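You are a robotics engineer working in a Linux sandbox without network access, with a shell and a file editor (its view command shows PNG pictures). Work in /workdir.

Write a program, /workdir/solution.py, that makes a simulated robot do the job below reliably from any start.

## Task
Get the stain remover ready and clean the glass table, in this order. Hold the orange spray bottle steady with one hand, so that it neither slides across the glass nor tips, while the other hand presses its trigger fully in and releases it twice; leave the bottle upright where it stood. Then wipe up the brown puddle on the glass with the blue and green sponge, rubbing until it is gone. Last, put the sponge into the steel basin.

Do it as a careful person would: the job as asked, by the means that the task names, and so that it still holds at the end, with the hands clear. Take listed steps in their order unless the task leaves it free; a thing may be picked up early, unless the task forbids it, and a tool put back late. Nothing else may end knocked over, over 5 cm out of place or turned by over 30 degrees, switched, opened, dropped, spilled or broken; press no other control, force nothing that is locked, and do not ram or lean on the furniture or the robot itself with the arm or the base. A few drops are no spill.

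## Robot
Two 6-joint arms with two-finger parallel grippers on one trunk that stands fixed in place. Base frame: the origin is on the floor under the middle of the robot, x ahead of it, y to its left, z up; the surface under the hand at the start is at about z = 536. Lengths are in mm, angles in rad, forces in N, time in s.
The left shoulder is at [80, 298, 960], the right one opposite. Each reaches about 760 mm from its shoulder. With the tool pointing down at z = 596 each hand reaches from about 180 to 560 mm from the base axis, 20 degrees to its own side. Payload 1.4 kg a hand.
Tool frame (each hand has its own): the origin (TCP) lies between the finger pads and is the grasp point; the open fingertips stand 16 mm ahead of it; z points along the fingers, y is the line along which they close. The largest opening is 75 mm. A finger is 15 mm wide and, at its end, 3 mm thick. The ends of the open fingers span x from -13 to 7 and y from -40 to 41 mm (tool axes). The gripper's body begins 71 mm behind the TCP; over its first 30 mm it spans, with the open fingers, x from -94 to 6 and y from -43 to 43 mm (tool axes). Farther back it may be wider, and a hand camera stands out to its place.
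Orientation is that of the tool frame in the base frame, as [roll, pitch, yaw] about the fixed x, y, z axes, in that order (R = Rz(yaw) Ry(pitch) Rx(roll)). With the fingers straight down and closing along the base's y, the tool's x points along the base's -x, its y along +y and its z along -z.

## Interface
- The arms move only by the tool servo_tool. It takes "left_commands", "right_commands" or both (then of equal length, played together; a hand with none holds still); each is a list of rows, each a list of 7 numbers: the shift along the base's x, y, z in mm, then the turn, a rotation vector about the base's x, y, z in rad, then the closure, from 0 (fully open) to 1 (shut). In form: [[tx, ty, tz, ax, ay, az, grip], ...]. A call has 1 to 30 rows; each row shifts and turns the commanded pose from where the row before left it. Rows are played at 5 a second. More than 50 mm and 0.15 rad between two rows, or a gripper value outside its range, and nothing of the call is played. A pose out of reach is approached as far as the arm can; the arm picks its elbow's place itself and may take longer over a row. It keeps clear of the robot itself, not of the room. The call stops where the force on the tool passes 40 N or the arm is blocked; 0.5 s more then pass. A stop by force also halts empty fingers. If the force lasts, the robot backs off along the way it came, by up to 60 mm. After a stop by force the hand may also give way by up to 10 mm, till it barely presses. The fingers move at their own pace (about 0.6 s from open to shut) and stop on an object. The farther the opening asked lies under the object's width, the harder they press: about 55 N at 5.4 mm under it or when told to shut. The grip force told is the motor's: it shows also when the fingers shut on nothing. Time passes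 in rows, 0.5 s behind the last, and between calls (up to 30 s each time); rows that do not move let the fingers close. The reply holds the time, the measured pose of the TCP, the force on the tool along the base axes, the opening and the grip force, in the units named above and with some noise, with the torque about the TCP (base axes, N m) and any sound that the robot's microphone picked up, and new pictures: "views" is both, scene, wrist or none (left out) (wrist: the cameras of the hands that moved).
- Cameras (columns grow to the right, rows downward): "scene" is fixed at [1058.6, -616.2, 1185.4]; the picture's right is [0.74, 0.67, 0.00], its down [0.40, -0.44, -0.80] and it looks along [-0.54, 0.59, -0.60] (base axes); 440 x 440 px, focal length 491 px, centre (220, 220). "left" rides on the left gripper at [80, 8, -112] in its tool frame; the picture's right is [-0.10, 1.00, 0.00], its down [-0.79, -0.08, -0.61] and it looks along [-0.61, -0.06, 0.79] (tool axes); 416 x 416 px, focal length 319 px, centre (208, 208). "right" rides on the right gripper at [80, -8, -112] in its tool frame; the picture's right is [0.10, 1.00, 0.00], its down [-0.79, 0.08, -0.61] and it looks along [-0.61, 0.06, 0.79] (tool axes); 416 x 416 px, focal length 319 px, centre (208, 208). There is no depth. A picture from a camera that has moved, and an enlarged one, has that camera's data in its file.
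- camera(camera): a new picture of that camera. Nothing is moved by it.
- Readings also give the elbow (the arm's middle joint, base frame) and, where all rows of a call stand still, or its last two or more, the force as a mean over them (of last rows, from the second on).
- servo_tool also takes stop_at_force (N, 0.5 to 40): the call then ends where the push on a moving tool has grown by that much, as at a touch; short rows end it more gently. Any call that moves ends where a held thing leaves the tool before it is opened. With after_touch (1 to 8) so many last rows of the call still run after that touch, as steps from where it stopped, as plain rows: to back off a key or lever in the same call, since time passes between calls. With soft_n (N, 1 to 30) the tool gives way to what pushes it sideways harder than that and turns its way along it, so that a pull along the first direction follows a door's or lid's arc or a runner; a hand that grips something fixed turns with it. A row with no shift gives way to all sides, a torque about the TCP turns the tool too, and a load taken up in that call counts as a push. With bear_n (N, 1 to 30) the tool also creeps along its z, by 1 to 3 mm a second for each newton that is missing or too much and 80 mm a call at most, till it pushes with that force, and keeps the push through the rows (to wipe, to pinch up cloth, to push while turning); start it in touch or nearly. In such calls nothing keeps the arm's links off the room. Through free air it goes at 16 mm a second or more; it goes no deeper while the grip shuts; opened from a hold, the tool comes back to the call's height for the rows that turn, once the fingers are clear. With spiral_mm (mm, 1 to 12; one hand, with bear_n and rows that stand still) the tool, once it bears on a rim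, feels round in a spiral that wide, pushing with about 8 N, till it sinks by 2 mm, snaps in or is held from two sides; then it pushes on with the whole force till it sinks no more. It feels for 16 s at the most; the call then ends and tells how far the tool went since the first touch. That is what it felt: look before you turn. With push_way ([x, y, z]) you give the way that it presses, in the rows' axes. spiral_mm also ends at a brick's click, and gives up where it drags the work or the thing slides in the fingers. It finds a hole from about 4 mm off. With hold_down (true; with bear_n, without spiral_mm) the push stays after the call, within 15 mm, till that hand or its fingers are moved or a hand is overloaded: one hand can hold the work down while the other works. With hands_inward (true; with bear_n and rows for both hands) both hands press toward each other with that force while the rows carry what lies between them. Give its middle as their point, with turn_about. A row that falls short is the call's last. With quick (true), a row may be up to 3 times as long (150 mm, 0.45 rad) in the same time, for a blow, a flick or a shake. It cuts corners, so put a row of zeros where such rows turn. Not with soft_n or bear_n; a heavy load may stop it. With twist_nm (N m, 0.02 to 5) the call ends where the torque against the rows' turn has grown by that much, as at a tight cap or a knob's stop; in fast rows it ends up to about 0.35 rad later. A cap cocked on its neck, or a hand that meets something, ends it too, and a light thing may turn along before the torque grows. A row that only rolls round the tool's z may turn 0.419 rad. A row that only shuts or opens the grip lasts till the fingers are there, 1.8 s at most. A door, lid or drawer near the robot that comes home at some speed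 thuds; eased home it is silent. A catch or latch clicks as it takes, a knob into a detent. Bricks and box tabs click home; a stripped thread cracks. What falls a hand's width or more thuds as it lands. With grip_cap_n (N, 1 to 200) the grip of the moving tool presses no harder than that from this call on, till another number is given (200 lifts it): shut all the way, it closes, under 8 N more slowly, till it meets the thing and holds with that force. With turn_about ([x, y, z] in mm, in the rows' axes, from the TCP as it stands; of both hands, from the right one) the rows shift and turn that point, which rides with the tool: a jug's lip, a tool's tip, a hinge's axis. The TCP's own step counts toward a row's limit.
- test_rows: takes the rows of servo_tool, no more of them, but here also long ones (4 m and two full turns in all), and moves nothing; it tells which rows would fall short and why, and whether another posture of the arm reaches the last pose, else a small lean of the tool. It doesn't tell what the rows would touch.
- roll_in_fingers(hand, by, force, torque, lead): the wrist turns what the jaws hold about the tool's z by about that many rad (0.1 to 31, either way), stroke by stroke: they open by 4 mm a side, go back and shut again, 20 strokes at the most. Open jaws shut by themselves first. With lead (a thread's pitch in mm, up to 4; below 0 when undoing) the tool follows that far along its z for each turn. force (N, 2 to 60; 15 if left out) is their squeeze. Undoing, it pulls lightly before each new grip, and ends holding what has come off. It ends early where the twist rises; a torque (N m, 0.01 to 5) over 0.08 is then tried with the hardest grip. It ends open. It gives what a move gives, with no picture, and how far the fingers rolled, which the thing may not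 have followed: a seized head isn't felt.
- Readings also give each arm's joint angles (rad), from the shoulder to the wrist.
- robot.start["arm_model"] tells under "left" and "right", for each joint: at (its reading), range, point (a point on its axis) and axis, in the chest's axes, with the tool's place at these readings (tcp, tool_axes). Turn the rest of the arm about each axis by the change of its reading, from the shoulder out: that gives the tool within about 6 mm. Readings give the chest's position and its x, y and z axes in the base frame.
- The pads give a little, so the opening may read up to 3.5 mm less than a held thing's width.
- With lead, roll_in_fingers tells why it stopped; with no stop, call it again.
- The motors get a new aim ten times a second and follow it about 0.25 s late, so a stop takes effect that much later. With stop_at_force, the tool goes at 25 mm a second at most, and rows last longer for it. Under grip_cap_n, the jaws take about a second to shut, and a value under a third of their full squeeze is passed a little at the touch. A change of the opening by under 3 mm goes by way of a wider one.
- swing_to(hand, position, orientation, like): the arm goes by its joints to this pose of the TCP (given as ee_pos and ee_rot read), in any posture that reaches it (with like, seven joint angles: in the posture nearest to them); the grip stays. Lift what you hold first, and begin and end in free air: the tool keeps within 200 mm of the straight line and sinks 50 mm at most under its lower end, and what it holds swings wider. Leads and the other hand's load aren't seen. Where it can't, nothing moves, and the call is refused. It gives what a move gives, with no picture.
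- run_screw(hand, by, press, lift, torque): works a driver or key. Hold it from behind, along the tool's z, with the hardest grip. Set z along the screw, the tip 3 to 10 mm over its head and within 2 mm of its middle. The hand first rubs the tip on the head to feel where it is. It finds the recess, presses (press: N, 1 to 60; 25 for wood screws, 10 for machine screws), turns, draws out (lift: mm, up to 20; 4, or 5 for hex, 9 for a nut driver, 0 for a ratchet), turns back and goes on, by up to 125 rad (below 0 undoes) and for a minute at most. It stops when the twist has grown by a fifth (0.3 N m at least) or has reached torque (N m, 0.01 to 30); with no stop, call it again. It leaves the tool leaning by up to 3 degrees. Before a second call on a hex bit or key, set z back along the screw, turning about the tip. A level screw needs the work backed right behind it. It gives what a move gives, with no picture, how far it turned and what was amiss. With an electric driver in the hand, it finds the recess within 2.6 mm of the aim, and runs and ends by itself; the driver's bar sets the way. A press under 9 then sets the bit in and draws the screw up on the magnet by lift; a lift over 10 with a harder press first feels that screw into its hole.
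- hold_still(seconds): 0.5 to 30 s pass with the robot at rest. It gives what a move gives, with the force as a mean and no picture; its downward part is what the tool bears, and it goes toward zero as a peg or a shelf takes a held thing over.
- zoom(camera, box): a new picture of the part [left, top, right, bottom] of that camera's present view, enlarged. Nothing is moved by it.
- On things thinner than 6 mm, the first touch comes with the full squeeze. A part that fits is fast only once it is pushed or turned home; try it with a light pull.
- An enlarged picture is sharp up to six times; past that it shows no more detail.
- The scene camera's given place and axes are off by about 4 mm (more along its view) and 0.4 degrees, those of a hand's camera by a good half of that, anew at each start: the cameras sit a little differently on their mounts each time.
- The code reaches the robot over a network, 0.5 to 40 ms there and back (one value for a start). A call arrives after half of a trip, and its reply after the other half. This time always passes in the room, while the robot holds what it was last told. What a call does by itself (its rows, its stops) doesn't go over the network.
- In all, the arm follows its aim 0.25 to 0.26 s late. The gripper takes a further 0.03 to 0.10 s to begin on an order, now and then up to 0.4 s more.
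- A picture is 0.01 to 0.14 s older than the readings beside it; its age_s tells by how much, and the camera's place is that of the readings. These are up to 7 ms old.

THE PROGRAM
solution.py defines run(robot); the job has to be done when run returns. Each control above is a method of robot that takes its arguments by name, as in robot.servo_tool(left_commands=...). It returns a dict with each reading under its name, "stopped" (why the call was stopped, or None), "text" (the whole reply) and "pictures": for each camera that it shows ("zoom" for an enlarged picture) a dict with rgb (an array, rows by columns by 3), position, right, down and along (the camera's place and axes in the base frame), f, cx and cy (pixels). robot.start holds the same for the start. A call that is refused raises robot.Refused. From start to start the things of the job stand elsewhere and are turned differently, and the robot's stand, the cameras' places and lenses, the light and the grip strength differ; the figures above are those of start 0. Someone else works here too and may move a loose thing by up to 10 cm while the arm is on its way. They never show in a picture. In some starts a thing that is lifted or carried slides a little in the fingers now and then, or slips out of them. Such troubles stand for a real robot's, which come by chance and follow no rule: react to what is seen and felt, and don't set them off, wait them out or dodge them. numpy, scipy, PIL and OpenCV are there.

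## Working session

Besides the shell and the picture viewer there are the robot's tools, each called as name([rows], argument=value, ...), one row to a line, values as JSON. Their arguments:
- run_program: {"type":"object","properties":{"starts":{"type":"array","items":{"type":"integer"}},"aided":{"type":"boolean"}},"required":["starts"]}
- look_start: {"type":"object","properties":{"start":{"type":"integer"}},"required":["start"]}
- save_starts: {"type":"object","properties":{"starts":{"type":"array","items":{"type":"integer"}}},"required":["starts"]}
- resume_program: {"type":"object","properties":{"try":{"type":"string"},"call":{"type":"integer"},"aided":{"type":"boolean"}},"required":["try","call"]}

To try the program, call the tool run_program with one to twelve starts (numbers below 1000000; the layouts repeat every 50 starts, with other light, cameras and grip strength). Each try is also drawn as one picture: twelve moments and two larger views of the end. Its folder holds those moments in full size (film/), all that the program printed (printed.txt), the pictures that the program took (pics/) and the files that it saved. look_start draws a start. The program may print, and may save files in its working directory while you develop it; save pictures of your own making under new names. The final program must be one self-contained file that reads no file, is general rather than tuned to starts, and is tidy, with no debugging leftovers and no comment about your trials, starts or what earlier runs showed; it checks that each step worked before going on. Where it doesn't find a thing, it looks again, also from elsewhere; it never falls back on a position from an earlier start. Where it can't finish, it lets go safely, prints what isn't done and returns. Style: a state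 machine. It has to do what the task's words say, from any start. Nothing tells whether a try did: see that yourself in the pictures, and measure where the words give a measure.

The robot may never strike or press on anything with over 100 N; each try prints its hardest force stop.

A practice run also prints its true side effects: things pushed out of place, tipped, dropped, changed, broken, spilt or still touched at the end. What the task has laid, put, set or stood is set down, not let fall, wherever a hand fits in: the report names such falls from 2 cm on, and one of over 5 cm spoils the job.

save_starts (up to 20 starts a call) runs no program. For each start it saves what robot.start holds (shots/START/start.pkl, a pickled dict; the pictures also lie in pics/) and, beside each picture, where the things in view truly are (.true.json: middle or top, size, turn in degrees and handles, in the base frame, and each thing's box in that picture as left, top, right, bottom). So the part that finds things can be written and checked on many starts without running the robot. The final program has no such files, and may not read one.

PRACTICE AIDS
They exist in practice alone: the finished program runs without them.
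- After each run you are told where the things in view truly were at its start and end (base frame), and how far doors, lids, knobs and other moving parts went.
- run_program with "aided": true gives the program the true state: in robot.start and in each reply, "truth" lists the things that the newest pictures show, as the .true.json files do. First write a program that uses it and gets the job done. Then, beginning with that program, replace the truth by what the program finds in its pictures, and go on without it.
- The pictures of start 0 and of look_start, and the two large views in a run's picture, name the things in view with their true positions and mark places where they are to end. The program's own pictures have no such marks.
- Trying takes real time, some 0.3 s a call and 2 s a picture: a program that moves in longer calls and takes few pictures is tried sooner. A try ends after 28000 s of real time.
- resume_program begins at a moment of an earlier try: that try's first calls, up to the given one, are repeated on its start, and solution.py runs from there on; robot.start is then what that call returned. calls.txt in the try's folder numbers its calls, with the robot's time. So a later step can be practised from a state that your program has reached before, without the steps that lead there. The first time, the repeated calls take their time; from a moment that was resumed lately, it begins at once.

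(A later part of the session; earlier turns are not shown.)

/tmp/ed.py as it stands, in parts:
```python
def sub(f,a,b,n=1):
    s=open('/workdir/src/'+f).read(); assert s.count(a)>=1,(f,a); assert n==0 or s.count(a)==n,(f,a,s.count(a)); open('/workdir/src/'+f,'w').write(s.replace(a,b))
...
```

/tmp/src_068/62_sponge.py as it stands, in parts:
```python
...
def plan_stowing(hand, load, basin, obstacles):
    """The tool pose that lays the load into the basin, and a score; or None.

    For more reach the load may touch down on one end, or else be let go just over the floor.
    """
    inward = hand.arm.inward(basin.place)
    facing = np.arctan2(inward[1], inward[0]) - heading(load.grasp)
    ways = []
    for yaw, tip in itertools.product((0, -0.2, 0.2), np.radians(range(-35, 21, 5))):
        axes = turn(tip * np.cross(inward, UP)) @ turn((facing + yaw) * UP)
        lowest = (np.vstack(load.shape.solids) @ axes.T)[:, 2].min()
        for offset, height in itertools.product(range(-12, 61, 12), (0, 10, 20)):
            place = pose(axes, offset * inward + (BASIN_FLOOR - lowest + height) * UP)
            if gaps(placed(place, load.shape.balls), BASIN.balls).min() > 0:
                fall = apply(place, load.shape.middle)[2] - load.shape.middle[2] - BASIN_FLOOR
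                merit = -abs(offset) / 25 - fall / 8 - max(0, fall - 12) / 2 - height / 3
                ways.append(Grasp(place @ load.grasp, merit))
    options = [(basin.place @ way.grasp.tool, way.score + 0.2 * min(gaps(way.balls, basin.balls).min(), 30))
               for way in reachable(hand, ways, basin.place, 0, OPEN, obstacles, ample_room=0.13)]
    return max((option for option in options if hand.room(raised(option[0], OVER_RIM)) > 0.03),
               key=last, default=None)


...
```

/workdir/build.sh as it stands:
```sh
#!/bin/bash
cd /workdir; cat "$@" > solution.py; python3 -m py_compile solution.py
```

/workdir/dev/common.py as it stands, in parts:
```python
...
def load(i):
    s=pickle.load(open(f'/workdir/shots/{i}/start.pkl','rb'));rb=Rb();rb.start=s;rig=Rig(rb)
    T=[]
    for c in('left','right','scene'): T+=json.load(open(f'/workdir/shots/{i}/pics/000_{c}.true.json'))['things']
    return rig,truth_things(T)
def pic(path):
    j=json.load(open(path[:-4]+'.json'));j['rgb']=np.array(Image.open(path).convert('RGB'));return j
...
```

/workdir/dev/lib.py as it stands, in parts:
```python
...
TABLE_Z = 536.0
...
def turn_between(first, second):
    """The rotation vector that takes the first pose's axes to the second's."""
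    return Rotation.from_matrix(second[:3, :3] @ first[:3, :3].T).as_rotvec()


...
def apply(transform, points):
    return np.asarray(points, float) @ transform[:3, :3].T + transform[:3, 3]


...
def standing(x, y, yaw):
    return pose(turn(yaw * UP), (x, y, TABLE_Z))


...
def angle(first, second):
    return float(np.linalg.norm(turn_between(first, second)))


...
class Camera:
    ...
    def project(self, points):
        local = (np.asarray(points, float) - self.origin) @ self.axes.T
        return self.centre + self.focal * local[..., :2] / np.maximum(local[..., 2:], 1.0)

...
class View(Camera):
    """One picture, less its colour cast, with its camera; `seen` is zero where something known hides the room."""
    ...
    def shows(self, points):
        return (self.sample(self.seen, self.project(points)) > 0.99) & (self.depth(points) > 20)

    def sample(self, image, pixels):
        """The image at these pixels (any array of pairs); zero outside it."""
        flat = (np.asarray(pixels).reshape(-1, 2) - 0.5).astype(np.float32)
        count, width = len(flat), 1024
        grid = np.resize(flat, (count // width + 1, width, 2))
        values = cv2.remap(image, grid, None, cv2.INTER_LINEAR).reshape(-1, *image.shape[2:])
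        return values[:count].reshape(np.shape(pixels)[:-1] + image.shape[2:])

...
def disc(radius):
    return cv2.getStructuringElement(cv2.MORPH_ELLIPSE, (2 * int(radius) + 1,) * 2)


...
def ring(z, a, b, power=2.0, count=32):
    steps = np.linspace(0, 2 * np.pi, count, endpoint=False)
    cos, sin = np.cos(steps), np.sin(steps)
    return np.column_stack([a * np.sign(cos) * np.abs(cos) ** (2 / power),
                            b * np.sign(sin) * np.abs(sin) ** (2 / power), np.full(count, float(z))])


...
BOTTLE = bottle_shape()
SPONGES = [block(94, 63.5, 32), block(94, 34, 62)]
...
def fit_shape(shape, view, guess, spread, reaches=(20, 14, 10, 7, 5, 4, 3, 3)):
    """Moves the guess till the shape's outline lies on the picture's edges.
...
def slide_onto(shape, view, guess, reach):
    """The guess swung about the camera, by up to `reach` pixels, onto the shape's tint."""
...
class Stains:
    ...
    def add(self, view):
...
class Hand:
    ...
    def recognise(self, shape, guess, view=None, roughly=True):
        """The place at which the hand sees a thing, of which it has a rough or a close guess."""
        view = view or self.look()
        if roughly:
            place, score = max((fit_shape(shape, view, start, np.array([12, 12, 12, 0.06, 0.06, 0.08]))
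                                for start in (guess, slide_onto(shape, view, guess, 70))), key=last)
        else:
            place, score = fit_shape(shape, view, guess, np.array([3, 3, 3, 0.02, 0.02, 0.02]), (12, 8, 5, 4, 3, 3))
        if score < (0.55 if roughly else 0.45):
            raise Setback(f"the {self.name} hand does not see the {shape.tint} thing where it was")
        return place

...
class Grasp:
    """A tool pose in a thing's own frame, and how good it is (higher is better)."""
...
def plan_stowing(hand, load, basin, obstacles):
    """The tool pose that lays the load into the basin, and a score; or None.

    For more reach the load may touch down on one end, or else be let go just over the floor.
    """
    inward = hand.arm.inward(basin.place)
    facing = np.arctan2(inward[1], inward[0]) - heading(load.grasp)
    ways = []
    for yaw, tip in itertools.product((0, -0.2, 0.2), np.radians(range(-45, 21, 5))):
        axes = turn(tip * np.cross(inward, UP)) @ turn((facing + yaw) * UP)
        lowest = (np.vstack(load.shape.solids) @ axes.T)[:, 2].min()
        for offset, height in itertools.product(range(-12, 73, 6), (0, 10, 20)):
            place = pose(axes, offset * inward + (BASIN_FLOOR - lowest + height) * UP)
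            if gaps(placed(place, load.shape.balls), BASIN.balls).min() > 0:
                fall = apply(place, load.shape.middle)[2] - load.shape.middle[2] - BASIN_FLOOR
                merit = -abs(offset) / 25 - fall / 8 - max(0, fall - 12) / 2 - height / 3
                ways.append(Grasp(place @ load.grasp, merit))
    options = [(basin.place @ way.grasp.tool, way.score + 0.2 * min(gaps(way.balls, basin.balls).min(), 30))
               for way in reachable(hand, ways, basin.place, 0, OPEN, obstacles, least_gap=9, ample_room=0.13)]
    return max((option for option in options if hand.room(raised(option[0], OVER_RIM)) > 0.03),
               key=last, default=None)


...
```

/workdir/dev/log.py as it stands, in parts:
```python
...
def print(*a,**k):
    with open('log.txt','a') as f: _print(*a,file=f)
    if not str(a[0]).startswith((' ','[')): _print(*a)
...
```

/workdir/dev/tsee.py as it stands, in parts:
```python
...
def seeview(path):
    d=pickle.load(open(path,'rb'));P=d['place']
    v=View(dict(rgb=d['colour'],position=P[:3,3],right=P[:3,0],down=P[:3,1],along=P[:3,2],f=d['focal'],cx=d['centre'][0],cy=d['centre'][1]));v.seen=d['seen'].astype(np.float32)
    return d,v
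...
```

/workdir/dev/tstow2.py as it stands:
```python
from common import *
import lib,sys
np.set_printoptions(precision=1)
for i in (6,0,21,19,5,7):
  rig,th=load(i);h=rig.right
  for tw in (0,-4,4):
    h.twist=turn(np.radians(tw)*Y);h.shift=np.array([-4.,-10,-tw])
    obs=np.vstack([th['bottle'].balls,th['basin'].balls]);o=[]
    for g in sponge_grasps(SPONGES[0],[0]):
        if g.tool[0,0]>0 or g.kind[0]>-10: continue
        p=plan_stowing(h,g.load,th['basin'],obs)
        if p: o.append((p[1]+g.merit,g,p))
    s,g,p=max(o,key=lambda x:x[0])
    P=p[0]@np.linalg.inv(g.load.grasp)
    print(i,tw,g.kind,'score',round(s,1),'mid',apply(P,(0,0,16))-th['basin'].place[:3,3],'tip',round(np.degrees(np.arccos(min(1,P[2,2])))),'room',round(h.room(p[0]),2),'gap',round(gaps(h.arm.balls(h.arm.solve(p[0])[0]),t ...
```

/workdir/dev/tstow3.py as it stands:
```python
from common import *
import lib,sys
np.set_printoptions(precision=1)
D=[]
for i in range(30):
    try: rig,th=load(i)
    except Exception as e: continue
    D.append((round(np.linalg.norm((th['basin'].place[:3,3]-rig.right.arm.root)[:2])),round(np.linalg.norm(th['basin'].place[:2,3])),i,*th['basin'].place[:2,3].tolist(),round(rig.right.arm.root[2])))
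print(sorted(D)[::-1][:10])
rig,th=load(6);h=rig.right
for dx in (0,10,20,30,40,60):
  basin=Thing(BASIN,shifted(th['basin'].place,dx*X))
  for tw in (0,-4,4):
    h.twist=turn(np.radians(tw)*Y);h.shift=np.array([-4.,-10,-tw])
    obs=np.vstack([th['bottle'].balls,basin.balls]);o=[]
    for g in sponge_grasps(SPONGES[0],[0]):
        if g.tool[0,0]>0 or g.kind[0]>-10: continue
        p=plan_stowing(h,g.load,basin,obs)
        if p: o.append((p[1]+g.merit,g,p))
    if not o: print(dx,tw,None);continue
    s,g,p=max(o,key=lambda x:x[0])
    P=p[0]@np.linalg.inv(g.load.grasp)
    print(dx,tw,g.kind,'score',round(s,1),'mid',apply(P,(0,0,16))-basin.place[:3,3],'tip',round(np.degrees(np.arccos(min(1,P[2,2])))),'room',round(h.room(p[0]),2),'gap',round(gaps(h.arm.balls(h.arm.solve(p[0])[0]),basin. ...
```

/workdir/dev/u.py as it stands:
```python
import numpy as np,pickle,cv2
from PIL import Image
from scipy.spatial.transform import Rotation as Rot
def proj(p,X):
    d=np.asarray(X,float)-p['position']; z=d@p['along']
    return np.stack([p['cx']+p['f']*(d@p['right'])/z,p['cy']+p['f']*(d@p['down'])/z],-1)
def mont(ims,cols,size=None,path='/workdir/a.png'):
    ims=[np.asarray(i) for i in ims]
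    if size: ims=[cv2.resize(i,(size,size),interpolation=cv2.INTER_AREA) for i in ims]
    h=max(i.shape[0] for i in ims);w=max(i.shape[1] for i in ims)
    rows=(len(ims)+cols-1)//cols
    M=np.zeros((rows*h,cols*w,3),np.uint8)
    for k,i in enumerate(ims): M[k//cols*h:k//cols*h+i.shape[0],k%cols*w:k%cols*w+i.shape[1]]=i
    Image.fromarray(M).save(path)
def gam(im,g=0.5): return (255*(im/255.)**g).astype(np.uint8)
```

```bash
cd /workdir; sed -i 's/np.radians(range(-35, 21, 5))/np.radians(range(-45, 21, 5))/' src/62_sponge.py; cd dev; cat ../src/[0-9]* > lib.py; python3 tstow3.py; python3 tstow2.py | head -12; python3 tsee.py 068_start171:145 068_start171:147 068_start421:147;  grep -E "^(13[7-9]|14[0-9]) " ../runs/068_start171/moves.txt | cut -c1-300
```

```text
[(682, 779, 6, 740.0, -244.0, 960), (668, 754, 0, 723.0, -215.0, 960), (653, 767, 19, 713.0, -282.0, 960), (623, 707, 21, 676.0, -208.0, 960), (621, 720, 5, 678.0, -243.0, 960), (615, 737, 13, 675.0, -295.0, 960), (600, 712, 24, 659.0, -270.0, 960), (598, 714, 7, 658.0, -276.0, 960), (579, 666, 17, 632.0, -209.0, 960), (574, 668, 26, 629.0, -226.0, 960)]
0 0 (-20, -15) score -17.4 mid [-22.2  -1.8  44.8] tip 40 room 0.06 gap 14
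0 -4 (-20, -15) score -21.2 mid [-34.2  -2.8  54.8] tip 40 room 0.14 gap 13
0 4 (-20, -15) score -12.2 mid [-22.2  -1.8  44.8] tip 40 room 0.11 gap 14
10 0 (-20, -15) score -22.6 mid [-34.2  -2.8  54.8] tip 40 room 0.12 gap 13
10 -4 (-20, -15) score -29.1 mid [-46.1  -3.7  64.8] tip 40 room 0.19 gap 17
10 4 (-10, -15) score -19.7 mid [-35.2  -2.9  56.8] tip 45 room 0.14 gap 18
20 0 (-20, -15) score -29.4 mid [-46.1  -3.7  64.8] tip 40 room 0.17 gap 17
20 -4 (-20, -15) score -31.2 mid [-47.2  -3.8  66.8] tip 45 room 0.2 gap 14
20 4 (-20, -15) score -25.6 mid [-34.2  -2.7  54.8] tip 40 room 0.08 gap 13
30 0 (-20, -15) score -31.7 mid [-47.2  -3.7  66.8] tip 45 room 0.16 gap 14
30 -4 (-20, -15) score -34.3 mid [-47.2  -3.7  66.8] tip 45 room 0.11 gap 14
30 4 (-20, -15) score -29.8 mid [-46.1  -3.6  64.8] tip 40 room 0.14 gap 17
40 0 (-20, -15) score -37.6 mid [-47.2  -3.7  66.8] tip 45 room 0.07 gap 14
40 -4 None
40 4 (-20, -15) score -33.6 mid [-47.2  -3.7  66.8] tip 45 room 0.12 gap 14
60 0 None
60 -4 None
60 4 None
6 0 (-20, -15) score -17.4 mid [-22.2  -1.8  44.8] tip 40 room 0.06 gap 14
6 -4 (-20, -15) score -21.2 mid [-34.2  -2.8  54.8] tip 40 room 0.14 gap 13
6 4 (-20, -15) score -12.2 mid [-22.2  -1.8  44.8] tip 40 room 0.11 gap 14
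0 0 (-10, -15) score -9.7 mid [-23.1  -3.   46.8] tip 45 room 0.13 gap 18
0 -4 (-20, -15) score -12.4 mid [-22.1  -2.8  44.8] tip 40 room 0.11 gap 14
0 4 (-20, -15) score -7.8 mid [-31.7  -4.1  39.9] tip 30 room 0.16 gap 14
21 0 (-30, 0) score 0.7 mid [-16.   -2.4  30.4] tip 15 room 0.29 gap 14
21 -4 (-30, 0) score -0.8 mid [-16.   -2.4  30.4] tip 15 room 0.18 gap 14
21 4 (-20, 0) score 1.7 mid [-16.   -2.4  30.4] tip 15 room 0.15 gap 22
19 0 (-30, -15) score -5.1 mid [-29.5  -0.8  33.8] tip 20 room 0.16 gap 13
19 -4 (-30, -15) score -7.8 mid [-20.   -0.5  39.9] tip 30 room 0.2 gap 13
19 4 (-30, 0) score -2.1 mid [-16.1  -0.4  30.4] tip 15 room 0.12 gap 14
138 right 4 sum [ 45.7 -17.6 -64.4] [-3.  -7.4  1. ] from [434.9  -5.6 663.8] pos [478.6, -20.0, 600.0] rot [-3.089, 0.356, 3.122] q [0.623, 1.412, 0.0, 1.082, 0.389, 1.824, 0.62] F [-6.0, -3.3, 4.3] 75.1 0.0 
140 right 3 sum [  9.7  -1.9 -22.7] [-0.1 -0.5 -0.3] from [479.8 -23.2 598. ] pos [490.8, -21.5, 577.9] rot [-3.094, 0.372, 3.117] q [0.609, 1.51, 0.0, 0.97, 0.384, 1.827, 0.606] F [-2.7, -1.1, 3.2] 75.1 0.1 
141 right 1 sum [ 2.5  5.4 11.9] [ 0.4 -0.7  0.2] from [489.7 -24.9 574.4] pos [488.3, -21.6, 577.5] rot [-3.089, 0.37, 3.121] q [0.613, 1.506, 0.0, 0.979, 0.382, 1.829, 0.606] F [3.7, 2.6, -4.1] 75.1 0.0 
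142 right 1 sum [ 1.5 -2.9  0.8] [-0.1  0.1 -0.4] from [491.5 -19.4 585.4] pos [488.7, -24.1, 577.1] rot [-3.084, 0.367, 3.121] q [0.609, 1.508, 0.0, 0.977, 0.389, 1.833, 0.606] F [-1.8, -0.7, 0.2] 75.1 0.0 
143 right 1 sum [-1.5  3.7  0.9] [0.2 0.  0.6] from [492.6 -23.  585.2] pos [487.8, -22.7, 578.1] rot [-3.086, 0.368, 3.123] q [0.611, 1.503, 0.0, 0.983, 0.387, 1.831, 0.606] F [5.1, 4.4, -4.1] 75.1 0.0 
144 right 1 sum [6.3 1.9 3.6] [ 0.3 -1.  -0.2] from [490.4 -19.6 585.4] pos [489.8, -22.3, 578.7] rot [-3.088, 0.372, 3.12] q [0.611, 1.504, 0.0, 0.976, 0.386, 1.831, 0.606] F [2.2, 1.3, -2.2] 75.1 0.0 
146 right 5 sum [  8.4  -7.8 -45.1] [-1.   1.4 -0.1] from [496.7 -17.6 588.6] pos [508.6, -20.7, 550.1] rot [-3.086, 0.382, 3.119] q [0.595, 1.702, 0.0, 0.668, 0.487, 1.836, 0.59] F [2.2, 2.3, 1.1] 75.1 0.1 
```

View /workdir/a.png

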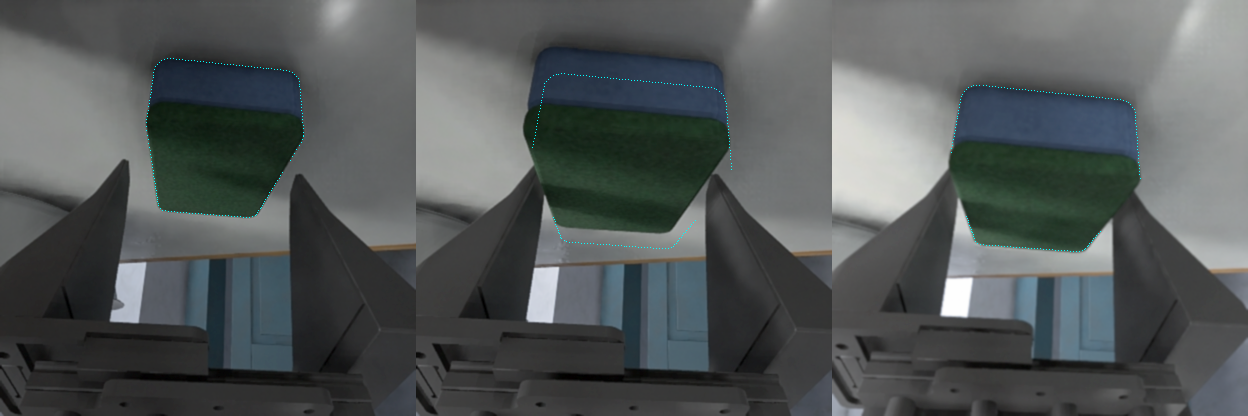

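```bash
cd /workdir; cat > /tmp/e1.py <<'EOF'
from ed import sub, between
sub('62_sponge.py','''                merit = -abs(offset) / 25 - fall / 8 - max(0, fall - 12) / 2 - height / 3
                ways.append(Grasp(place @ load.grasp, merit))
''','''                ways.append(Grasp(place @ load.grasp, -abs(offset) / 25 - (fall / 7) ** 2 - height / 3))
''')
sub('50_motion.py','''        if roughly:
            place, score = max((fit_shape(shape, view, start, np.array([12, 12, 12, 0.06, 0.06, 0.08]))
                                for start in (guess, slide_onto(shape, view, guess, 70))), key=last)
        else:
            place, score = fit_shape(shape, view, guess, np.array([3, 3, 3, 0.02, 0.02, 0.02]), (12, 8, 5, 4, 3, 3))
        if score < (0.55 if roughly else 0.45):
''','''        if not roughly:
            place, score = fit_shape(shape, view, guess, np.array([3, 3, 3, 0.02, 0.02, 0.02]), (12, 8, 5, 4, 3, 3))
            if score > 0.45:
                return place
        place, score = max((fit_shape(shape, view, start, np.array([12, 12, 12, 0.06, 0.06, 0.08]))
                            for start in (guess, slide_onto(shape, view, guess, 70))), key=last)
        if score < 0.55:
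''')
EOF
PYTHONPATH=/tmp python3 /tmp/e1.py; cd dev; cat ../src/[0-9]* > lib.py; python3 tstow2.py | head -12; cat > /tmp/t.py <<'EOF'
from tsee import *
rig,th=load(21)
for f in ('068_start171/see_147','066_start267/see_115'):
    d,v=seeview(f'/workdir/runs/{f}.pkl');sh=BOTTLE if d['tint']=='orange' else SPONGES[0]
    p=rig.right.recognise(sh,d['guess'],v,False);print(apply(p,sh.middle)-apply(d['guess'],sh.middle),np.degrees(turn_between(d['guess'],p)),(np.linalg.inv(p)@d['tool'])[:3,3])
EOF
PYTHONPATH=. python3 /tmp/t.py; cd ..;  grep "see right" runs/068_start421/log.txt | tail -5 | cut -c1-150; grep -E "^(13[2-9]|14[0-9]) " runs/068_start421/moves.txt | cut -c1-300
```

```text
6 0 (-20, -15) score -20.9 mid [-22.2  -1.8  44.8] tip 40 room 0.06 gap 14
6 -4 (-20, -15) score -31.0 mid [-34.2  -2.8  54.8] tip 40 room 0.14 gap 13
6 4 (-20, -15) score -15.7 mid [-22.2  -1.8  44.8] tip 40 room 0.11 gap 14
0 0 (-30, -15) score -11.7 mid [-19.8  -2.5  39.9] tip 30 room 0.12 gap 13
0 -4 (-20, -15) score -15.9 mid [-22.1  -2.8  44.8] tip 40 room 0.11 gap 14
0 4 (-20, -15) score -9.6 mid [-31.7  -4.1  39.9] tip 30 room 0.16 gap 14
21 0 (-30, 0) score -0.5 mid [-16.   -2.4  30.4] tip 15 room 0.29 gap 14
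21 -4 (-30, 0) score -2.1 mid [-16.   -2.4  30.4] tip 15 room 0.18 gap 14
21 4 (-30, 0) score 0.8 mid [-14.6  -2.2  26.7] tip 10 room 0.25 gap 16
19 0 (-30, -15) score -6.3 mid [-29.5  -0.8  33.8] tip 20 room 0.16 gap 13
19 -4 (-30, -15) score -9.7 mid [-20.   -0.5  39.9] tip 30 room 0.2 gap 13
19 4 (-30, 0) score -3.3 mid [-16.1  -0.4  30.4] tip 15 room 0.12 gap 14
     [130] see right blue-green [0.96, 0.96] c0.92 d[  0.1 -10.7  -7.8] r[-2.2  0.9  0.3] rel[-74.   12.1 136.4] sh[-11.4  11.2  -2. ] tw[ 0.7 -7.9 -0
     [133] see right blue-green [0.97, 0.97] c0.94 d[ 1.  -0.1 -3.7] r[ 0.1 -0.3 -0.1] rel[-36.4   0.3  68. ] sh[-13.3  17.7   5.4] tw[ 2.8 -8.8 -0.5]
     [139] see right blue-green [0.97] c0.94 d[-0.9  0.6 -1. ] r[ 0.1 -0.   0.1] rel[-22.2   0.3  52.2] sh[-13.3  17.7   5.4] tw[ 2.8 -8.8 -0.5]
     [143] see right blue-green [0.96] c0.92 d[ 1.   1.1 -2.3] r[ 0.   0.2 -0.2] rel[-6.7 -1.4 25.4] sh[-13.3  17.7   5.4] tw[ 2.8 -8.8 -0.5]
     [147] see right blue-green [0.95] c0.91 d[ 0.5  1.1 -0.3] r[0.  0.1 0.1] rel[-5.5 -0.2 23.7] sh[-13.3  17.7   5.4] tw[ 2.8 -8.8 -0.5]
132 right 4 sum [ 45.  -14.  -67.4] [-2.7 -7.   1.5] from [431.1 -12.8 662.6] pos [474.2, -23.5, 594.8] rot [-3.085, 0.361, 3.121] q [0.625, 1.407, 0.0, 1.122, 0.353, 1.831, 0.621] F [-0.6, 0.3, 1.6] 74.4 0.1 
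134 right 3 sum [  9.6  -1.6 -19.7] [-0.1 -0.1  0.1] from [475.3 -26.7 593.5] pos [486.6, -23.2, 575.5] rot [-3.084, 0.37, 3.124] q [0.613, 1.504, 0.0, 0.991, 0.375, 1.833, 0.606] F [1.6, 1.7, -1.2] 74.4 0.1 
135 right 1 sum [ 6.2  4.2 12.3] [ 0.9 -1.2 -0.4] from [484.8 -28.  572.5] pos [484.6, -25.5, 573.9] rot [-3.084, 0.37, 3.122] q [0.611, 1.499, 0.0, 1.016, 0.358, 1.833, 0.606] F [6.5, 5.9, -5.9] 74.4 0.0 
136 right 1 sum [-0.3  1.3  1.5] [-0.  -0.1  0.1] from [490.3 -24.2 583.3] pos [485.1, -24.9, 575.5] rot [-3.086, 0.372, 3.122] q [0.613, 1.496, 0.0, 1.016, 0.358, 1.833, 0.606] F [4.7, 2.8, -3.6] 74.4 0.1 
137 right 1 sum [2.  1.3 2.5] [ 0.1 -0.2  0. ] from [489.3 -23.2 583.7] pos [485.1, -24.5, 576.0] rot [-3.082, 0.367, 3.124] q [0.613, 1.499, 0.0, 1.004, 0.372, 1.833, 0.606] F [0.0, 0.5, -1.9] 74.4 0.0 
138 right 1 sum [-0.1  0.2 -0. ] [ 0.1 -0.2  0. ] from [490.1 -22.5 584.8] pos [487.5, -23.7, 578.0] rot [-3.09, 0.381, 3.121] q [0.613, 1.489, 0.0, 1.018, 0.354, 1.834, 0.606] F [8.1, 5.7, -7.4] 74.4 0.0 
140 right 5 sum [ 10.7  -6.3 -42.4] [-0.6  1.2  0.2] from [490.2 -22.1 584.6] pos [509.5, -21.5, 552.7] rot [-3.091, 0.393, 3.115] q [0.593, 1.674, 0.0, 0.723, 0.449, 1.838, 0.588] F [-1.2, 0.2, 2.5] 74.4 0.0 
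141 right 1 sum [ 4.2  5.7 10.3] [ 0.7 -0.8  0.6] from [502.5 -27.5 543.5] pos [504.3, -22.2, 549.6] rot [-3.086, 0.382, 3.133] q [0.597, 1.67, 0.0, 0.742, 0.442, 1.833, 0.578] F [8.2, 5.8, -6.4] 74.4 0.0 
142 right 1 sum [-4.7 -6.4 -7.5] [-0.8  0.8 -0.4] from [507.3 -21.4 554.3] pos [504.1, -24.9, 549.1] rot [-3.082, 0.381, 3.131] q [0.593, 1.667, 0.0, 0.752, 0.438, 1.833, 0.578] F [1.6, 2.1, -1.4] 74.4 0.0 
144 right 1 sum [-1.4  3.1 -6.6] [ 0.3  0.5 -0.3] from [502.  -28.1 546.4] pos [506.8, -21.7, 546.8] rot [-3.086, 0.381, 3.124] q [0.593, 1.703, 0.0, 0.681, 0.473, 1.833, 0.585] F [1.7, 0.6, 2.2] 74.4 0.0 
145 right 1 sum [ 7.6  2.7 11.5] [ 0.6 -1.   0. ] from [501.3 -24.7 540.1] pos [501.3, -26.0, 543.3] rot [-3.079, 0.368, 3.127] q [0.592, 1.693, 0.0, 0.721, 0.457, 1.829, 0.583] F [0.0, 0.7, -2.1] 74.4 0.0 
146 right 1 sum [ -6.4  -3.2 -10.3] [-0.9  0.8  0.2] from [507.9 -22.7 550.9] pos [505.9, -22.6, 547.1] rot [-3.086, 0.377, 3.128] q [0.593, 1.698, 0.0, 0.689, 0.471, 1.831, 0.581] F [5.7, 3.7, -3.9] 74.4 0.0 
148 right 1 sum [4.2 3.1 6.4] [ 0.4 -0.6  0.2] from [501.7 -25.7 540.7] pos [505.0, -22.6, 545.8] rot [-3.084, 0.375, 3.127] q [0.595, 1.702, 0.0, 0.688, 0.473, 1.829, 0.581] F [-4.2, -3.3, 2.8] 74.4 0.0 
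149 right 7 sum [0. 0. 0.] [0. 0. 0.] from [505.9 -22.6 547.1] pos [506.4, -22.3, 546.5] rot [-3.088, 0.38, 3.129] q [0.593, 1.696, 0.0, 0.7, 0.459, 1.829, 0.579] F [1.0, 0.9, -0.5] 37.2 9.0 Traceback (most recent call last):
  File "/tmp/t.py", line 1, in <module>
    from tsee import *
  File "/workdir/dev/tsee.py", line 1, in <module>
    from common import *
  File "/workdir/dev/common.py", line 1, in <module>
    from lib import *
  File "/workdir/dev/lib.py", line 17, in <module>
    import cv2
ModuleNotFoundError: No module named 'cv2'
```

```bash
cd /workdir/dev; cp /tmp/t.py t.py; python3 t.py; cd ..; ./build.sh src/[0-9]* dev/log.py
```

```text
[-5. -4. -9.] [-1.  1. -0.] [-1.  5. 31.]
[-13.   3.  -9.] [1. 2. 0.] [ 21.  -6. 265.]
```

run_program(starts=[410,411,412,413,414,415,416,467,418,419,420,456])

```text
start 410: the program ran to its end; ended at 232 s after 167 calls; force stops 0; side effects: none; picture: runs/069_start410/film.png
truly, at the start (base frame, mm): small spray bottle middle [459.0, 33.0, 648.0], turned -138.0 degrees; small spray bottle trigger middle [482.0, 53.0, 716.0], turned to -0.0 degrees (shut 0.0, open 20.0); sponge middle [560.0, 197.0, 552.0]; steel basin middle [619.0, -243.0, 575.0], turned 119.0 degrees
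truly, at the end (base frame, mm): small spray bottle middle [459.0, 33.0, 648.0], turned -137.0 degrees; small spray bottle trigger middle [481.0, 53.0, 716.0], turned to -0.0 degrees (shut 0.0, open 20.0); sponge middle [604.0, -234.0, 556.0]; steel basin middle [619.0, -243.0, 575.0], turned 119.0 degrees
truly, parts that move: small spray bottle trigger turns from 0 (shut) to 20 (open) degrees: -0 at the start, -0 to 20 on the way, -0 at the end
The job is done.

start 411: the program ran to its end; ended at 252 s after 165 calls; force stops 0; side effects: none; picture: runs/069_start411/film.png
truly, at the start (base frame, mm): small spray bottle middle [489.0, 36.0, 648.0], turned -26.0 degrees; small spray bottle trigger middle [462.0, 49.0, 716.0], turned to -0.0 degrees (shut 0.0, open 20.0); sponge middle [404.0, 296.0, 552.0]; steel basin middle [525.0, -327.0, 575.0], turned -136.0 degrees
truly, at the end (base frame, mm): small spray bottle middle [487.0, 35.0, 648.0], turned -27.0 degrees; small spray bottle trigger middle [459.0, 49.0, 716.0], turned to -0.0 degrees (shut 0.0, open 20.0); sponge middle [517.0, -309.0, 556.0]; steel basin middle [525.0, -327.0, 575.0], turned -136.0 degrees
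truly, parts that move: small spray bottle trigger turns from 0 (shut) to 20 (open) degrees: -0 at the start, -0 to 20 on the way, -0 at the end
The job is done.

start 412: the program ran to its end; ended at 220 s after 160 calls; force stops 0; side effects: none; picture: runs/069_start412/film.png
truly, at the start (base frame, mm): small spray bottle middle [538.0, 40.0, 648.0], turned -111.0 degrees; small spray bottle trigger middle [548.0, 69.0, 716.0], turned to -0.0 degrees (shut 0.0, open 20.0); sponge middle [544.0, 285.0, 552.0]; steel basin middle [622.0, -297.0, 575.0], turned 121.0 degrees
truly, at the end (base frame, mm): small spray bottle middle [538.0, 41.0, 648.0], turned -110.0 degrees; small spray bottle trigger middle [548.0, 69.0, 716.0], turned to -0.0 degrees (shut 0.0, open 20.0); sponge middle [615.0, -285.0, 556.0]; steel basin middle [622.0, -297.0, 575.0], turned 121.0 degrees
truly, parts that move: small spray bottle trigger turns from 0 (shut) to 20 (open) degrees: -0 at the start, -0 to 20 on the way, -0 at the end
The job is done.

start 413: the program ran to its end; ended at 245 s after 175 calls; force stops 0; side effects: none; picture: runs/069_start413/film.png
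truly, at the start (base frame, mm): small spray bottle middle [525.0, -83.0, 648.0], turned -33.0 degrees; small spray bottle trigger middle [499.0, -66.0, 716.0], turned to -0.0 degrees (shut 0.0, open 20.0); sponge middle [530.0, 329.0, 552.0]; steel basin middle [675.0, -295.0, 575.0], turned 59.0 degrees
truly, at the end (base frame, mm): small spray bottle middle [525.0, -84.0, 648.0], turned -34.0 degrees; small spray bottle trigger middle [500.0, -66.0, 716.0], turned to -0.0 degrees (shut 0.0, open 20.0); sponge middle [681.0, -277.0, 556.0]; steel basin middle [675.0, -295.0, 575.0], turned 59.0 degrees
truly, parts that move: small spray bottle trigger turns from 0 (shut) to 20 (open) degrees: -0 at the start, -0 to 20 on the way, -0 at the end
The job is done.

start 414: the program ran to its end; ended at 231 s after 157 calls; force stops 0; side effects: none; picture: runs/069_start414/film.png
truly, at the start (base frame, mm): small spray bottle middle [626.0, -24.0, 648.0], turned -75.0 degrees; small spray bottle trigger middle [618.0, 5.0, 716.0], turned to -0.0 degrees (shut 0.0, open 20.0); sponge middle [619.0, 267.0, 552.0]; steel basin middle [535.0, -338.0, 575.0], turned 114.0 degrees
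truly, at the end (base frame, mm): small spray bottle middle [624.0, -24.0, 648.0], turned -75.0 degrees; small spray bottle trigger middle [617.0, 6.0, 716.0], turned to -0.0 degrees (shut 0.0, open 20.0); sponge middle [527.0, -323.0, 556.0]; steel basin middle [535.0, -338.0, 575.0], turned 114.0 degrees
truly, parts that move: small spray bottle trigger turns from 0 (shut) to 20 (open) degrees: -0 at the start, -0 to 20 on the way, -0 at the end
The job is done.

start 415: the program ran to its end; ended at 245 s after 171 calls; force stops 0; side effects: none; picture: runs/069_start415/film.png
truly, at the start (base frame, mm): small spray bottle middle [364.0, -34.0, 648.0], turned 53.0 degrees; small spray bottle trigger middle [346.0, -58.0, 716.0], turned to -0.0 degrees (shut 0.0, open 20.0); sponge middle [369.0, 293.0, 552.0]; steel basin middle [517.0, -347.0, 575.0], turned -26.0 degrees
truly, at the end (base frame, mm): small spray bottle middle [363.0, -36.0, 648.0], turned 53.0 degrees; small spray bottle trigger middle [344.0, -60.0, 716.0], turned to -0.0 degrees (shut 0.0, open 20.0); sponge middle [518.0, -327.0, 556.0]; steel basin middle [517.0, -347.0, 575.0], turned -26.0 degrees
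truly, parts that move: small spray bottle trigger turns from 0 (shut) to 20 (open) degrees: -0 at the start, -0 to 20 on the way, -0 at the end
The job is done.

start 416: the program ran to its end; ended at 244 s after 168 calls; force stops 0; side effects: none; picture: runs/069_start416/film.png
truly, at the start (base frame, mm): small spray bottle middle [593.0, 28.0, 648.0], turned 96.0 degrees; small spray bottle trigger middle [596.0, -3.0, 716.0], turned to -0.0 degrees (shut 0.0, open 20.0); sponge middle [348.0, 298.0, 552.0]; steel basin middle [628.0, -245.0, 575.0], turned 61.0 degrees
truly, at the end (base frame, mm): small spray bottle middle [591.0, 27.0, 648.0], turned 95.0 degrees; small spray bottle trigger middle [593.0, -3.0, 716.0], turned to -0.0 degrees (shut 0.0, open 20.0); sponge middle [597.0, -239.0, 557.0]; steel basin middle [628.0, -245.0, 575.0], turned 61.0 degrees
truly, parts that move: small spray bottle trigger turns from 0 (shut) to 20 (open) degrees: -0 at the start, -0 to 20 on the way, -0 at the end
The job is done.

start 467: the program ran to its end; ended at 221 s after 157 calls; force stops 0; side effects: none; picture: runs/069_start467/film.png
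truly, at the start (base frame, mm): small spray bottle middle [541.0, 5.0, 648.0], turned -124.0 degrees; small spray bottle trigger middle [559.0, 30.0, 716.0], turned to -0.0 degrees (shut 0.0, open 20.0); sponge middle [508.0, 403.0, 552.0]; steel basin middle [632.0, -209.0, 575.0], turned -54.0 degrees
truly, at the end (base frame, mm): small spray bottle middle [541.0, 5.0, 648.0], turned -124.0 degrees; small spray bottle trigger middle [558.0, 30.0, 716.0], turned to -0.0 degrees (shut 0.0, open 20.0); sponge middle [624.0, -207.0, 556.0]; steel basin middle [632.0, -209.0, 575.0], turned -54.0 degrees
truly, parts that move: small spray bottle trigger turns from 0 (shut) to 20 (open) degrees: -0 at the start, -0 to 20 on the way, -0 at the end
The job is done.

start 418: the program ran to its end; ended at 243 s after 155 calls; force stops 0; side effects: none; picture: runs/069_start418/film.png
truly, at the start (base frame, mm): small spray bottle middle [444.0, -39.0, 648.0], turned 78.0 degrees; small spray bottle trigger middle [438.0, -69.0, 716.0], turned to -0.0 degrees (shut 0.0, open 20.0); sponge middle [508.0, 146.0, 552.0]; steel basin middle [494.0, -320.0, 575.0], turned 72.0 degrees
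truly, at the end (base frame, mm): small spray bottle middle [445.0, -39.0, 648.0], turned 77.0 degrees; small spray bottle trigger middle [438.0, -69.0, 716.0], turned to -0.0 degrees (shut 0.0, open 20.0); sponge middle [493.0, -312.0, 556.0]; steel basin middle [494.0, -320.0, 575.0], turned 72.0 degrees
truly, parts that move: small spray bottle trigger turns from 0 (shut) to 20 (open) degrees: -0 at the start, -0 to 20 on the way, -0 at the end
The job is done.

start 419: the program ran to its end; ended at 224 s after 161 calls; force stops 0; side effects: none; picture: runs/069_start419/film.png
truly, at the start (base frame, mm): small spray bottle middle [472.0, -128.0, 648.0], turned 38.0 degrees; small spray bottle trigger middle [448.0, -146.0, 716.0], turned to -0.0 degrees (shut 0.0, open 20.0); sponge middle [423.0, 320.0, 552.0]; steel basin middle [713.0, -282.0, 575.0], turned 147.0 degrees
truly, at the end (base frame, mm): small spray bottle middle [472.0, -127.0, 648.0], turned 38.0 degrees; small spray bottle trigger middle [448.0, -145.0, 716.0], turned to -0.0 degrees (shut 0.0, open 20.0); sponge middle [687.0, -280.0, 556.0]; steel basin middle [713.0, -282.0, 575.0], turned 147.0 degrees
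truly, parts that move: small spray bottle trigger turns from 0 (shut) to 20 (open) degrees: -0 at the start, -0 to 20 on the way, -0 at the end
The job is done.

start 420: the program ran to its end; ended at 234 s after 165 calls; force stops 0; side effects: none; picture: runs/069_start420/film.png
truly, at the start (base frame, mm): small spray bottle middle [591.0, 164.0, 648.0], turned 77.0 degrees; small spray bottle trigger middle [584.0, 135.0, 716.0], turned to -0.0 degrees (shut 0.0, open 20.0); sponge middle [546.0, 410.0, 552.0]; steel basin middle [518.0, -265.0, 575.0], turned 160.0 degrees
truly, at the end (base frame, mm): small spray bottle middle [590.0, 164.0, 648.0], turned 77.0 degrees; small spray bottle trigger middle [583.0, 134.0, 716.0], turned to -0.0 degrees (shut 0.0, open 20.0); sponge middle [512.0, -257.0, 556.0]; steel basin middle [518.0, -265.0, 575.0], turned 160.0 degrees
truly, parts that move: small spray bottle trigger turns from 0 (shut) to 20 (open) degrees: -0 at the start, -0 to 20 on the way, -0 at the end
The job is done.

start 456: the program ran to its end; ended at 234 s after 174 calls; force stops 0; side effects: sponge was let fall 2 cm into its place; picture: runs/069_start456/film.png
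truly, at the start (base frame, mm): small spray bottle middle [565.0, -3.0, 648.0], turned 93.0 degrees; small spray bottle trigger middle [566.0, -33.0, 716.0], turned to -0.0 degrees (shut 0.0, open 20.0); sponge middle [568.0, 272.0, 552.0]; steel basin middle [740.0, -244.0, 575.0], turned -120.0 degrees
truly, at the end (base frame, mm): small spray bottle middle [564.0, -2.0, 648.0], turned 93.0 degrees; small spray bottle trigger middle [565.0, -33.0, 716.0], turned to -0.0 degrees (shut 0.0, open 20.0); sponge middle [737.0, -267.0, 556.0]; steel basin middle [740.0, -244.0, 575.0], turned -120.0 degrees
truly, parts that move: small spray bottle trigger turns from 0 (shut) to 20 (open) degrees: -0 at the start, -0 to 20 on the way, -0 at the end
The job is done.
```

```bash
cd /workdir; sed -n '/ stow$/,$p' runs/069_start456/log.txt | cut -c1-200; grep home runs/069_start456/log.txt | tail -1; tail -8 runs/069_start456/moves.txt | cut -c1-300; grep -h "Setback\|blocked\|sound" runs/069*/log.txt; cat build.sh /tmp/skip.py
```

```text
[153] t=210 stow
     [157] fit orange 224 scene [555.4   6.1] 0.88
     [157] rim [ 734. -244.] 0.55
     [158] rim [ 742. -266.] 0.52
[158] t=216 stow
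     [162] fit orange 224 scene [555.3   6.2] 0.89
     [162] rim [ 736. -242.] 0.56
     [163] rim [ 740. -268.] 0.50
     set down at [ 707.8 -267.7  590.8] tip 40 gap 14
[170] t=233 verify
     [172] fit orange 224 scene [555.4   6.1] 0.88
     [172] rim [ 732. -246.] 0.56
     [173] rim [ 732. -246.] 0.49
The job is done.
     home right [ 9.5  0.  22.4] z [0.34, 0.0, -0.94]  room0.25 gap245
155 right 25 sum [ 276.9 -301.2   84.6] [ 20.5 -32.9 -54.5] from [441.7  49.6 613.9] pos [718.7, -250.6, 701.8] rot [-3.131, 1.009, -3.016] q [0.068, 1.353, 0.0, 1.094, -0.314, 1.531, -0.031] F [1.0, 0.1, 0.3] 38.1 7.6 
160 right 2 sum [  3.5 -19.3  28. ] [-0.2 -1.7 -1.4] from [ 717.9 -252.   697. ] pos [714.8, -269.5, 708.4] rot [-3.131, 1.009, -3.044] q [0.038, 1.316, 0.0, 1.148, -0.33, 1.532, -0.031] F [10.5, -0.3, -6.5] 38.1 6.8 
164 right 10 sum [  -5.1    1.9 -115.9] [-0.   1.2  0.2] from [ 720.1 -271.4  722.5] pos [716.0, -269.5, 611.1] rot [-3.131, 1.009, -3.044] q [0.038, 1.653, 0.0, 0.853, -0.375, 1.531, -0.031] F [-8.0, 0.7, 5.6] 38.1 6.9 
165 right 3 sum [  0.7  -0.  -12.9] [ 0.  -0.2  0. ] from [ 714.1 -269.5  605.5] pos [718.8, -269.4, 599.7] rot [-3.13, 1.021, -3.042] q [0.038, 1.719, 0.0, 0.768, -0.367, 1.531, -0.031] F [-7.8, -0.4, 5.6] 38.1 7.4 
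166 right 1 sum [4.  0.1 7.1] [ 0.  -0.7  0.1] from [ 714.8 -269.5  592.6] pos [720.0, -269.3, 601.3] rot [-3.128, 1.026, -3.04] q [0.038, 1.719, 0.0, 0.768, -0.37, 1.531, -0.031] F [4.5, 0.3, -3.1] 38.1 7.0 
167 right 3 sum [0. 0. 0.] [0. 0. 0.] from [ 718.8 -269.4  599.7] pos [719.7, -269.2, 600.9] rot [-3.13, 1.025, -3.042] q [0.038, 1.719, 0.0, 0.766, -0.368, 1.531, -0.031] F [0.2, 0.4, -0.2] 74.9 0.1 
168 right 12 sum [  2.2   0.2 120.2] [ 0.  -0.6  0. ] from [ 718.8 -269.4  599.7] pos [722.2, -269.6, 713.9] rot [-3.128, 1.035, -3.042] q [0.038, 1.325, 0.0, 1.122, -0.34, 1.531, -0.031] F [6.4, 0.4, -4.0] 74.9 0.0 
170 right 18 sum [-394.   -61.6  181.3] [-1.9 59.1 -6. ] from [ 721.7 -269.1  720.2] pos [331.3, -329.5, 901.3] rot [3.14, 0.009, -3.14] q [-0.094, 0.208, 0.0, 1.911, 1.016, 1.567, -0.096] F [-1.7, 1.6, -1.0] 74.9 0.0 
#!/bin/bash
cd /workdir; cat "$@" > solution.py; python3 -m py_compile solution.py

_init=Job.__init__
def _i(self,robot):
    _init(self,robot); self.presses=2
Job.__init__=_i
```

```bash
cd /workdir; grep -h " rim " runs/069_start456/log.txt; ls runs/069_start456/pics | grep png | tail -14; cd dev; cat > t.py <<'EOF'
from common import *
import glob
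z=sorted(glob.glob('/workdir/runs/069_start456/pics/*_zoom.png'))
ims=[]
for f in (z[1],z[-5],z[-4],z[-2]):
    p=pic(f);v=View(p);im=gam(p['rgb'],.75).copy()
    for c,col in (((734,-245),(0,255,255)),((741,-267),(255,0,255))):
        for u in v.project(apply(standing(*c,0),ring(77,120,120,count=120))): cv2.circle(im,tuple(np.floor(u).astype(int).tolist()),0,col,-1)
    ims.append(im)
mont(ims,2)
EOF
python3 t.py
```

```text
     [7] rim [ 736. -242.] 0.56
     [8] rim [ 732. -246.] 0.52
     [102] rim [ 734. -244.] 0.57
     [103] rim [ 732. -246.] 0.51
     [157] rim [ 734. -244.] 0.55
     [158] rim [ 742. -266.] 0.52
     [162] rim [ 736. -242.] 0.56
     [163] rim [ 740. -268.] 0.50
     [172] rim [ 732. -246.] 0.56
     [173] rim [ 732. -246.] 0.49
166_right.png
169_right.png
171_right.png
173_right.png
181_scene.png
182_zoom.png
183_zoom.png
186_scene.png
187_zoom.png
188_zoom.png
197_scene.png
198_zoom.png
199_zoom.png
200_zoom.png
```

View /workdir/a.png

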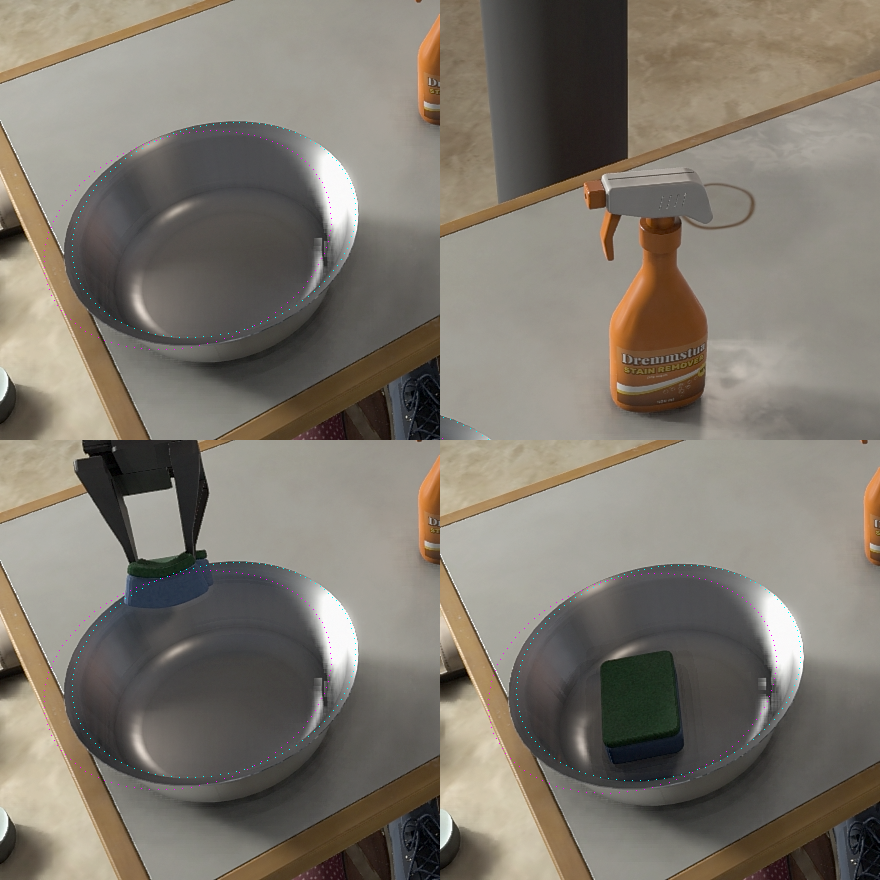

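```bash
cd /workdir/dev; cat > trim.py <<'EOF'
from common import *
import glob,os,lib
np.set_printoptions(precision=2)
def scoremap(view,R,H,W,soft,centre):
    step=2.0
    xs,ys=np.meshgrid(np.arange(-220,221,step)+centre[0],np.arange(-220,221,step)+centre[1]);grid=np.dstack([xs,ys,np.full(xs.shape,TABLE_Z+H)])
    image = np.log(view.sample(view.colour.mean(2), view.project(grid)) + 12)
    seen = cv2.erode(view.shows(grid).astype(np.float32), disc(2))
    slope = (cv2.Sobel(image, cv2.CV_32F, 1, 0) + 1j * cv2.Sobel(image, cv2.CV_32F, 0, 1)) / 8
    edges = seen * slope ** 2 / (np.abs(slope) ** 2 + soft ** 2)
    span = np.arange(-132, 132.1, step)
    offsets = span[None, :] + 1j * span[:, None]
    band = np.exp(-0.5 * ((np.abs(offsets) - R) / W) ** 2)
    radial = band * np.exp(2j * np.angle(offsets))
    f=lambda values, weights: cv2.filter2D(values.astype(np.float32), -1, (weights / band.sum()).astype(np.float32),borderType=cv2.BORDER_CONSTANT)
    s=(f(edges.real, radial.real) + f(edges.imag, radial.imag))/ np.maximum(f(seen, band), 0.5)
    return s,grid
seen=set();V=[];L={}
for d in sorted(glob.glob('/workdir/runs/0[3-6]*_start*')):
    s=int(d.split('start')[1])
    z=sorted(glob.glob(d+'/pics/*_zoom.png'))
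    if s in seen or len(z)<2 or not os.path.exists(f'/workdir/shots/{s%50}'): continue
    seen.add(s)
    if s%50 not in L: L[s%50]=load(s%50)
    rig,th=L[s%50];b=th['basin'].place
    v=View(pic(z[1]),1.0,True)
    if np.abs(v.project(apply(b,(0,0,77)))-220).max()>120: continue
    V.append((s,v,b[:3,3]))
print(len(V))
def ev(R,H,W,soft):
    o=[]
    for s,v,c in V:
        m,g=scoremap(v,R,H,W,soft,c);dist=np.linalg.norm(g[...,:2]-c[:2],axis=2)
        k=np.where(dist<18,m,-1).argmax();best=m.flat[k];p=g.reshape(-1,3)[k]
        other=m[np.linalg.norm(g-p,axis=2)>12].max();o.append((best,best-other,*(p-c)[:2]))
    o=np.array(o);print(R,H,W,soft,'best mean/min',o[:,0].mean().round(2),o[:,0].min().round(2),'margin mean/min',o[:,1].mean().round(2),o[:,1].min().round(2),'err',o[:,2:].mean(0),o[:,2:].std(0),flush=True)
if __name__=='__main__':
    for R in (120,121.5,123,124.5): ev(R,77,2.5,.012)
    for R in (121.5,123): ev(R,77,1.5,.012)
    for soft in (.006,.024): ev(123,77,2.5,soft)
EOF
time python3 trim.py
```

```text
108
120 77 2.5 0.012 best mean/min 0.7 0.46 margin mean/min 0.2 -0.02 err [0.09 0.76] [6.01 6.4 ]
121.5 77 2.5 0.012 best mean/min 0.74 0.55 margin mean/min 0.25 0.02 err [0.8  0.65] [6.07 6.04]
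123 77 2.5 0.012 best mean/min 0.73 0.5 margin mean/min 0.25 0.05 err [1.48 0.72] [6.01 6.04]
124.5 77 2.5 0.012 best mean/min 0.66 0.41 margin mean/min 0.19 -0.02 err [2.   0.57] [6.18 5.92]
121.5 77 1.5 0.012 best mean/min 0.81 0.57 margin mean/min 0.3 0.01 err [0.8  0.54] [6.3  6.11]
123 77 1.5 0.012 best mean/min 0.83 0.56 margin mean/min 0.33 0.04 err [1.44 0.85] [6.04 6.  ]
123 77 2.5 0.006 best mean/min 0.75 0.52 margin mean/min 0.23 0.03 err [1.39 0.7 ] [6.02 5.96]
123 77 2.5 0.024 best mean/min 0.7 0.47 margin mean/min 0.28 0.07 err [1.5  0.78] [6.04 6.09]
real	0m54.644s
user	0m54.069s
sys	0m0.480s
```

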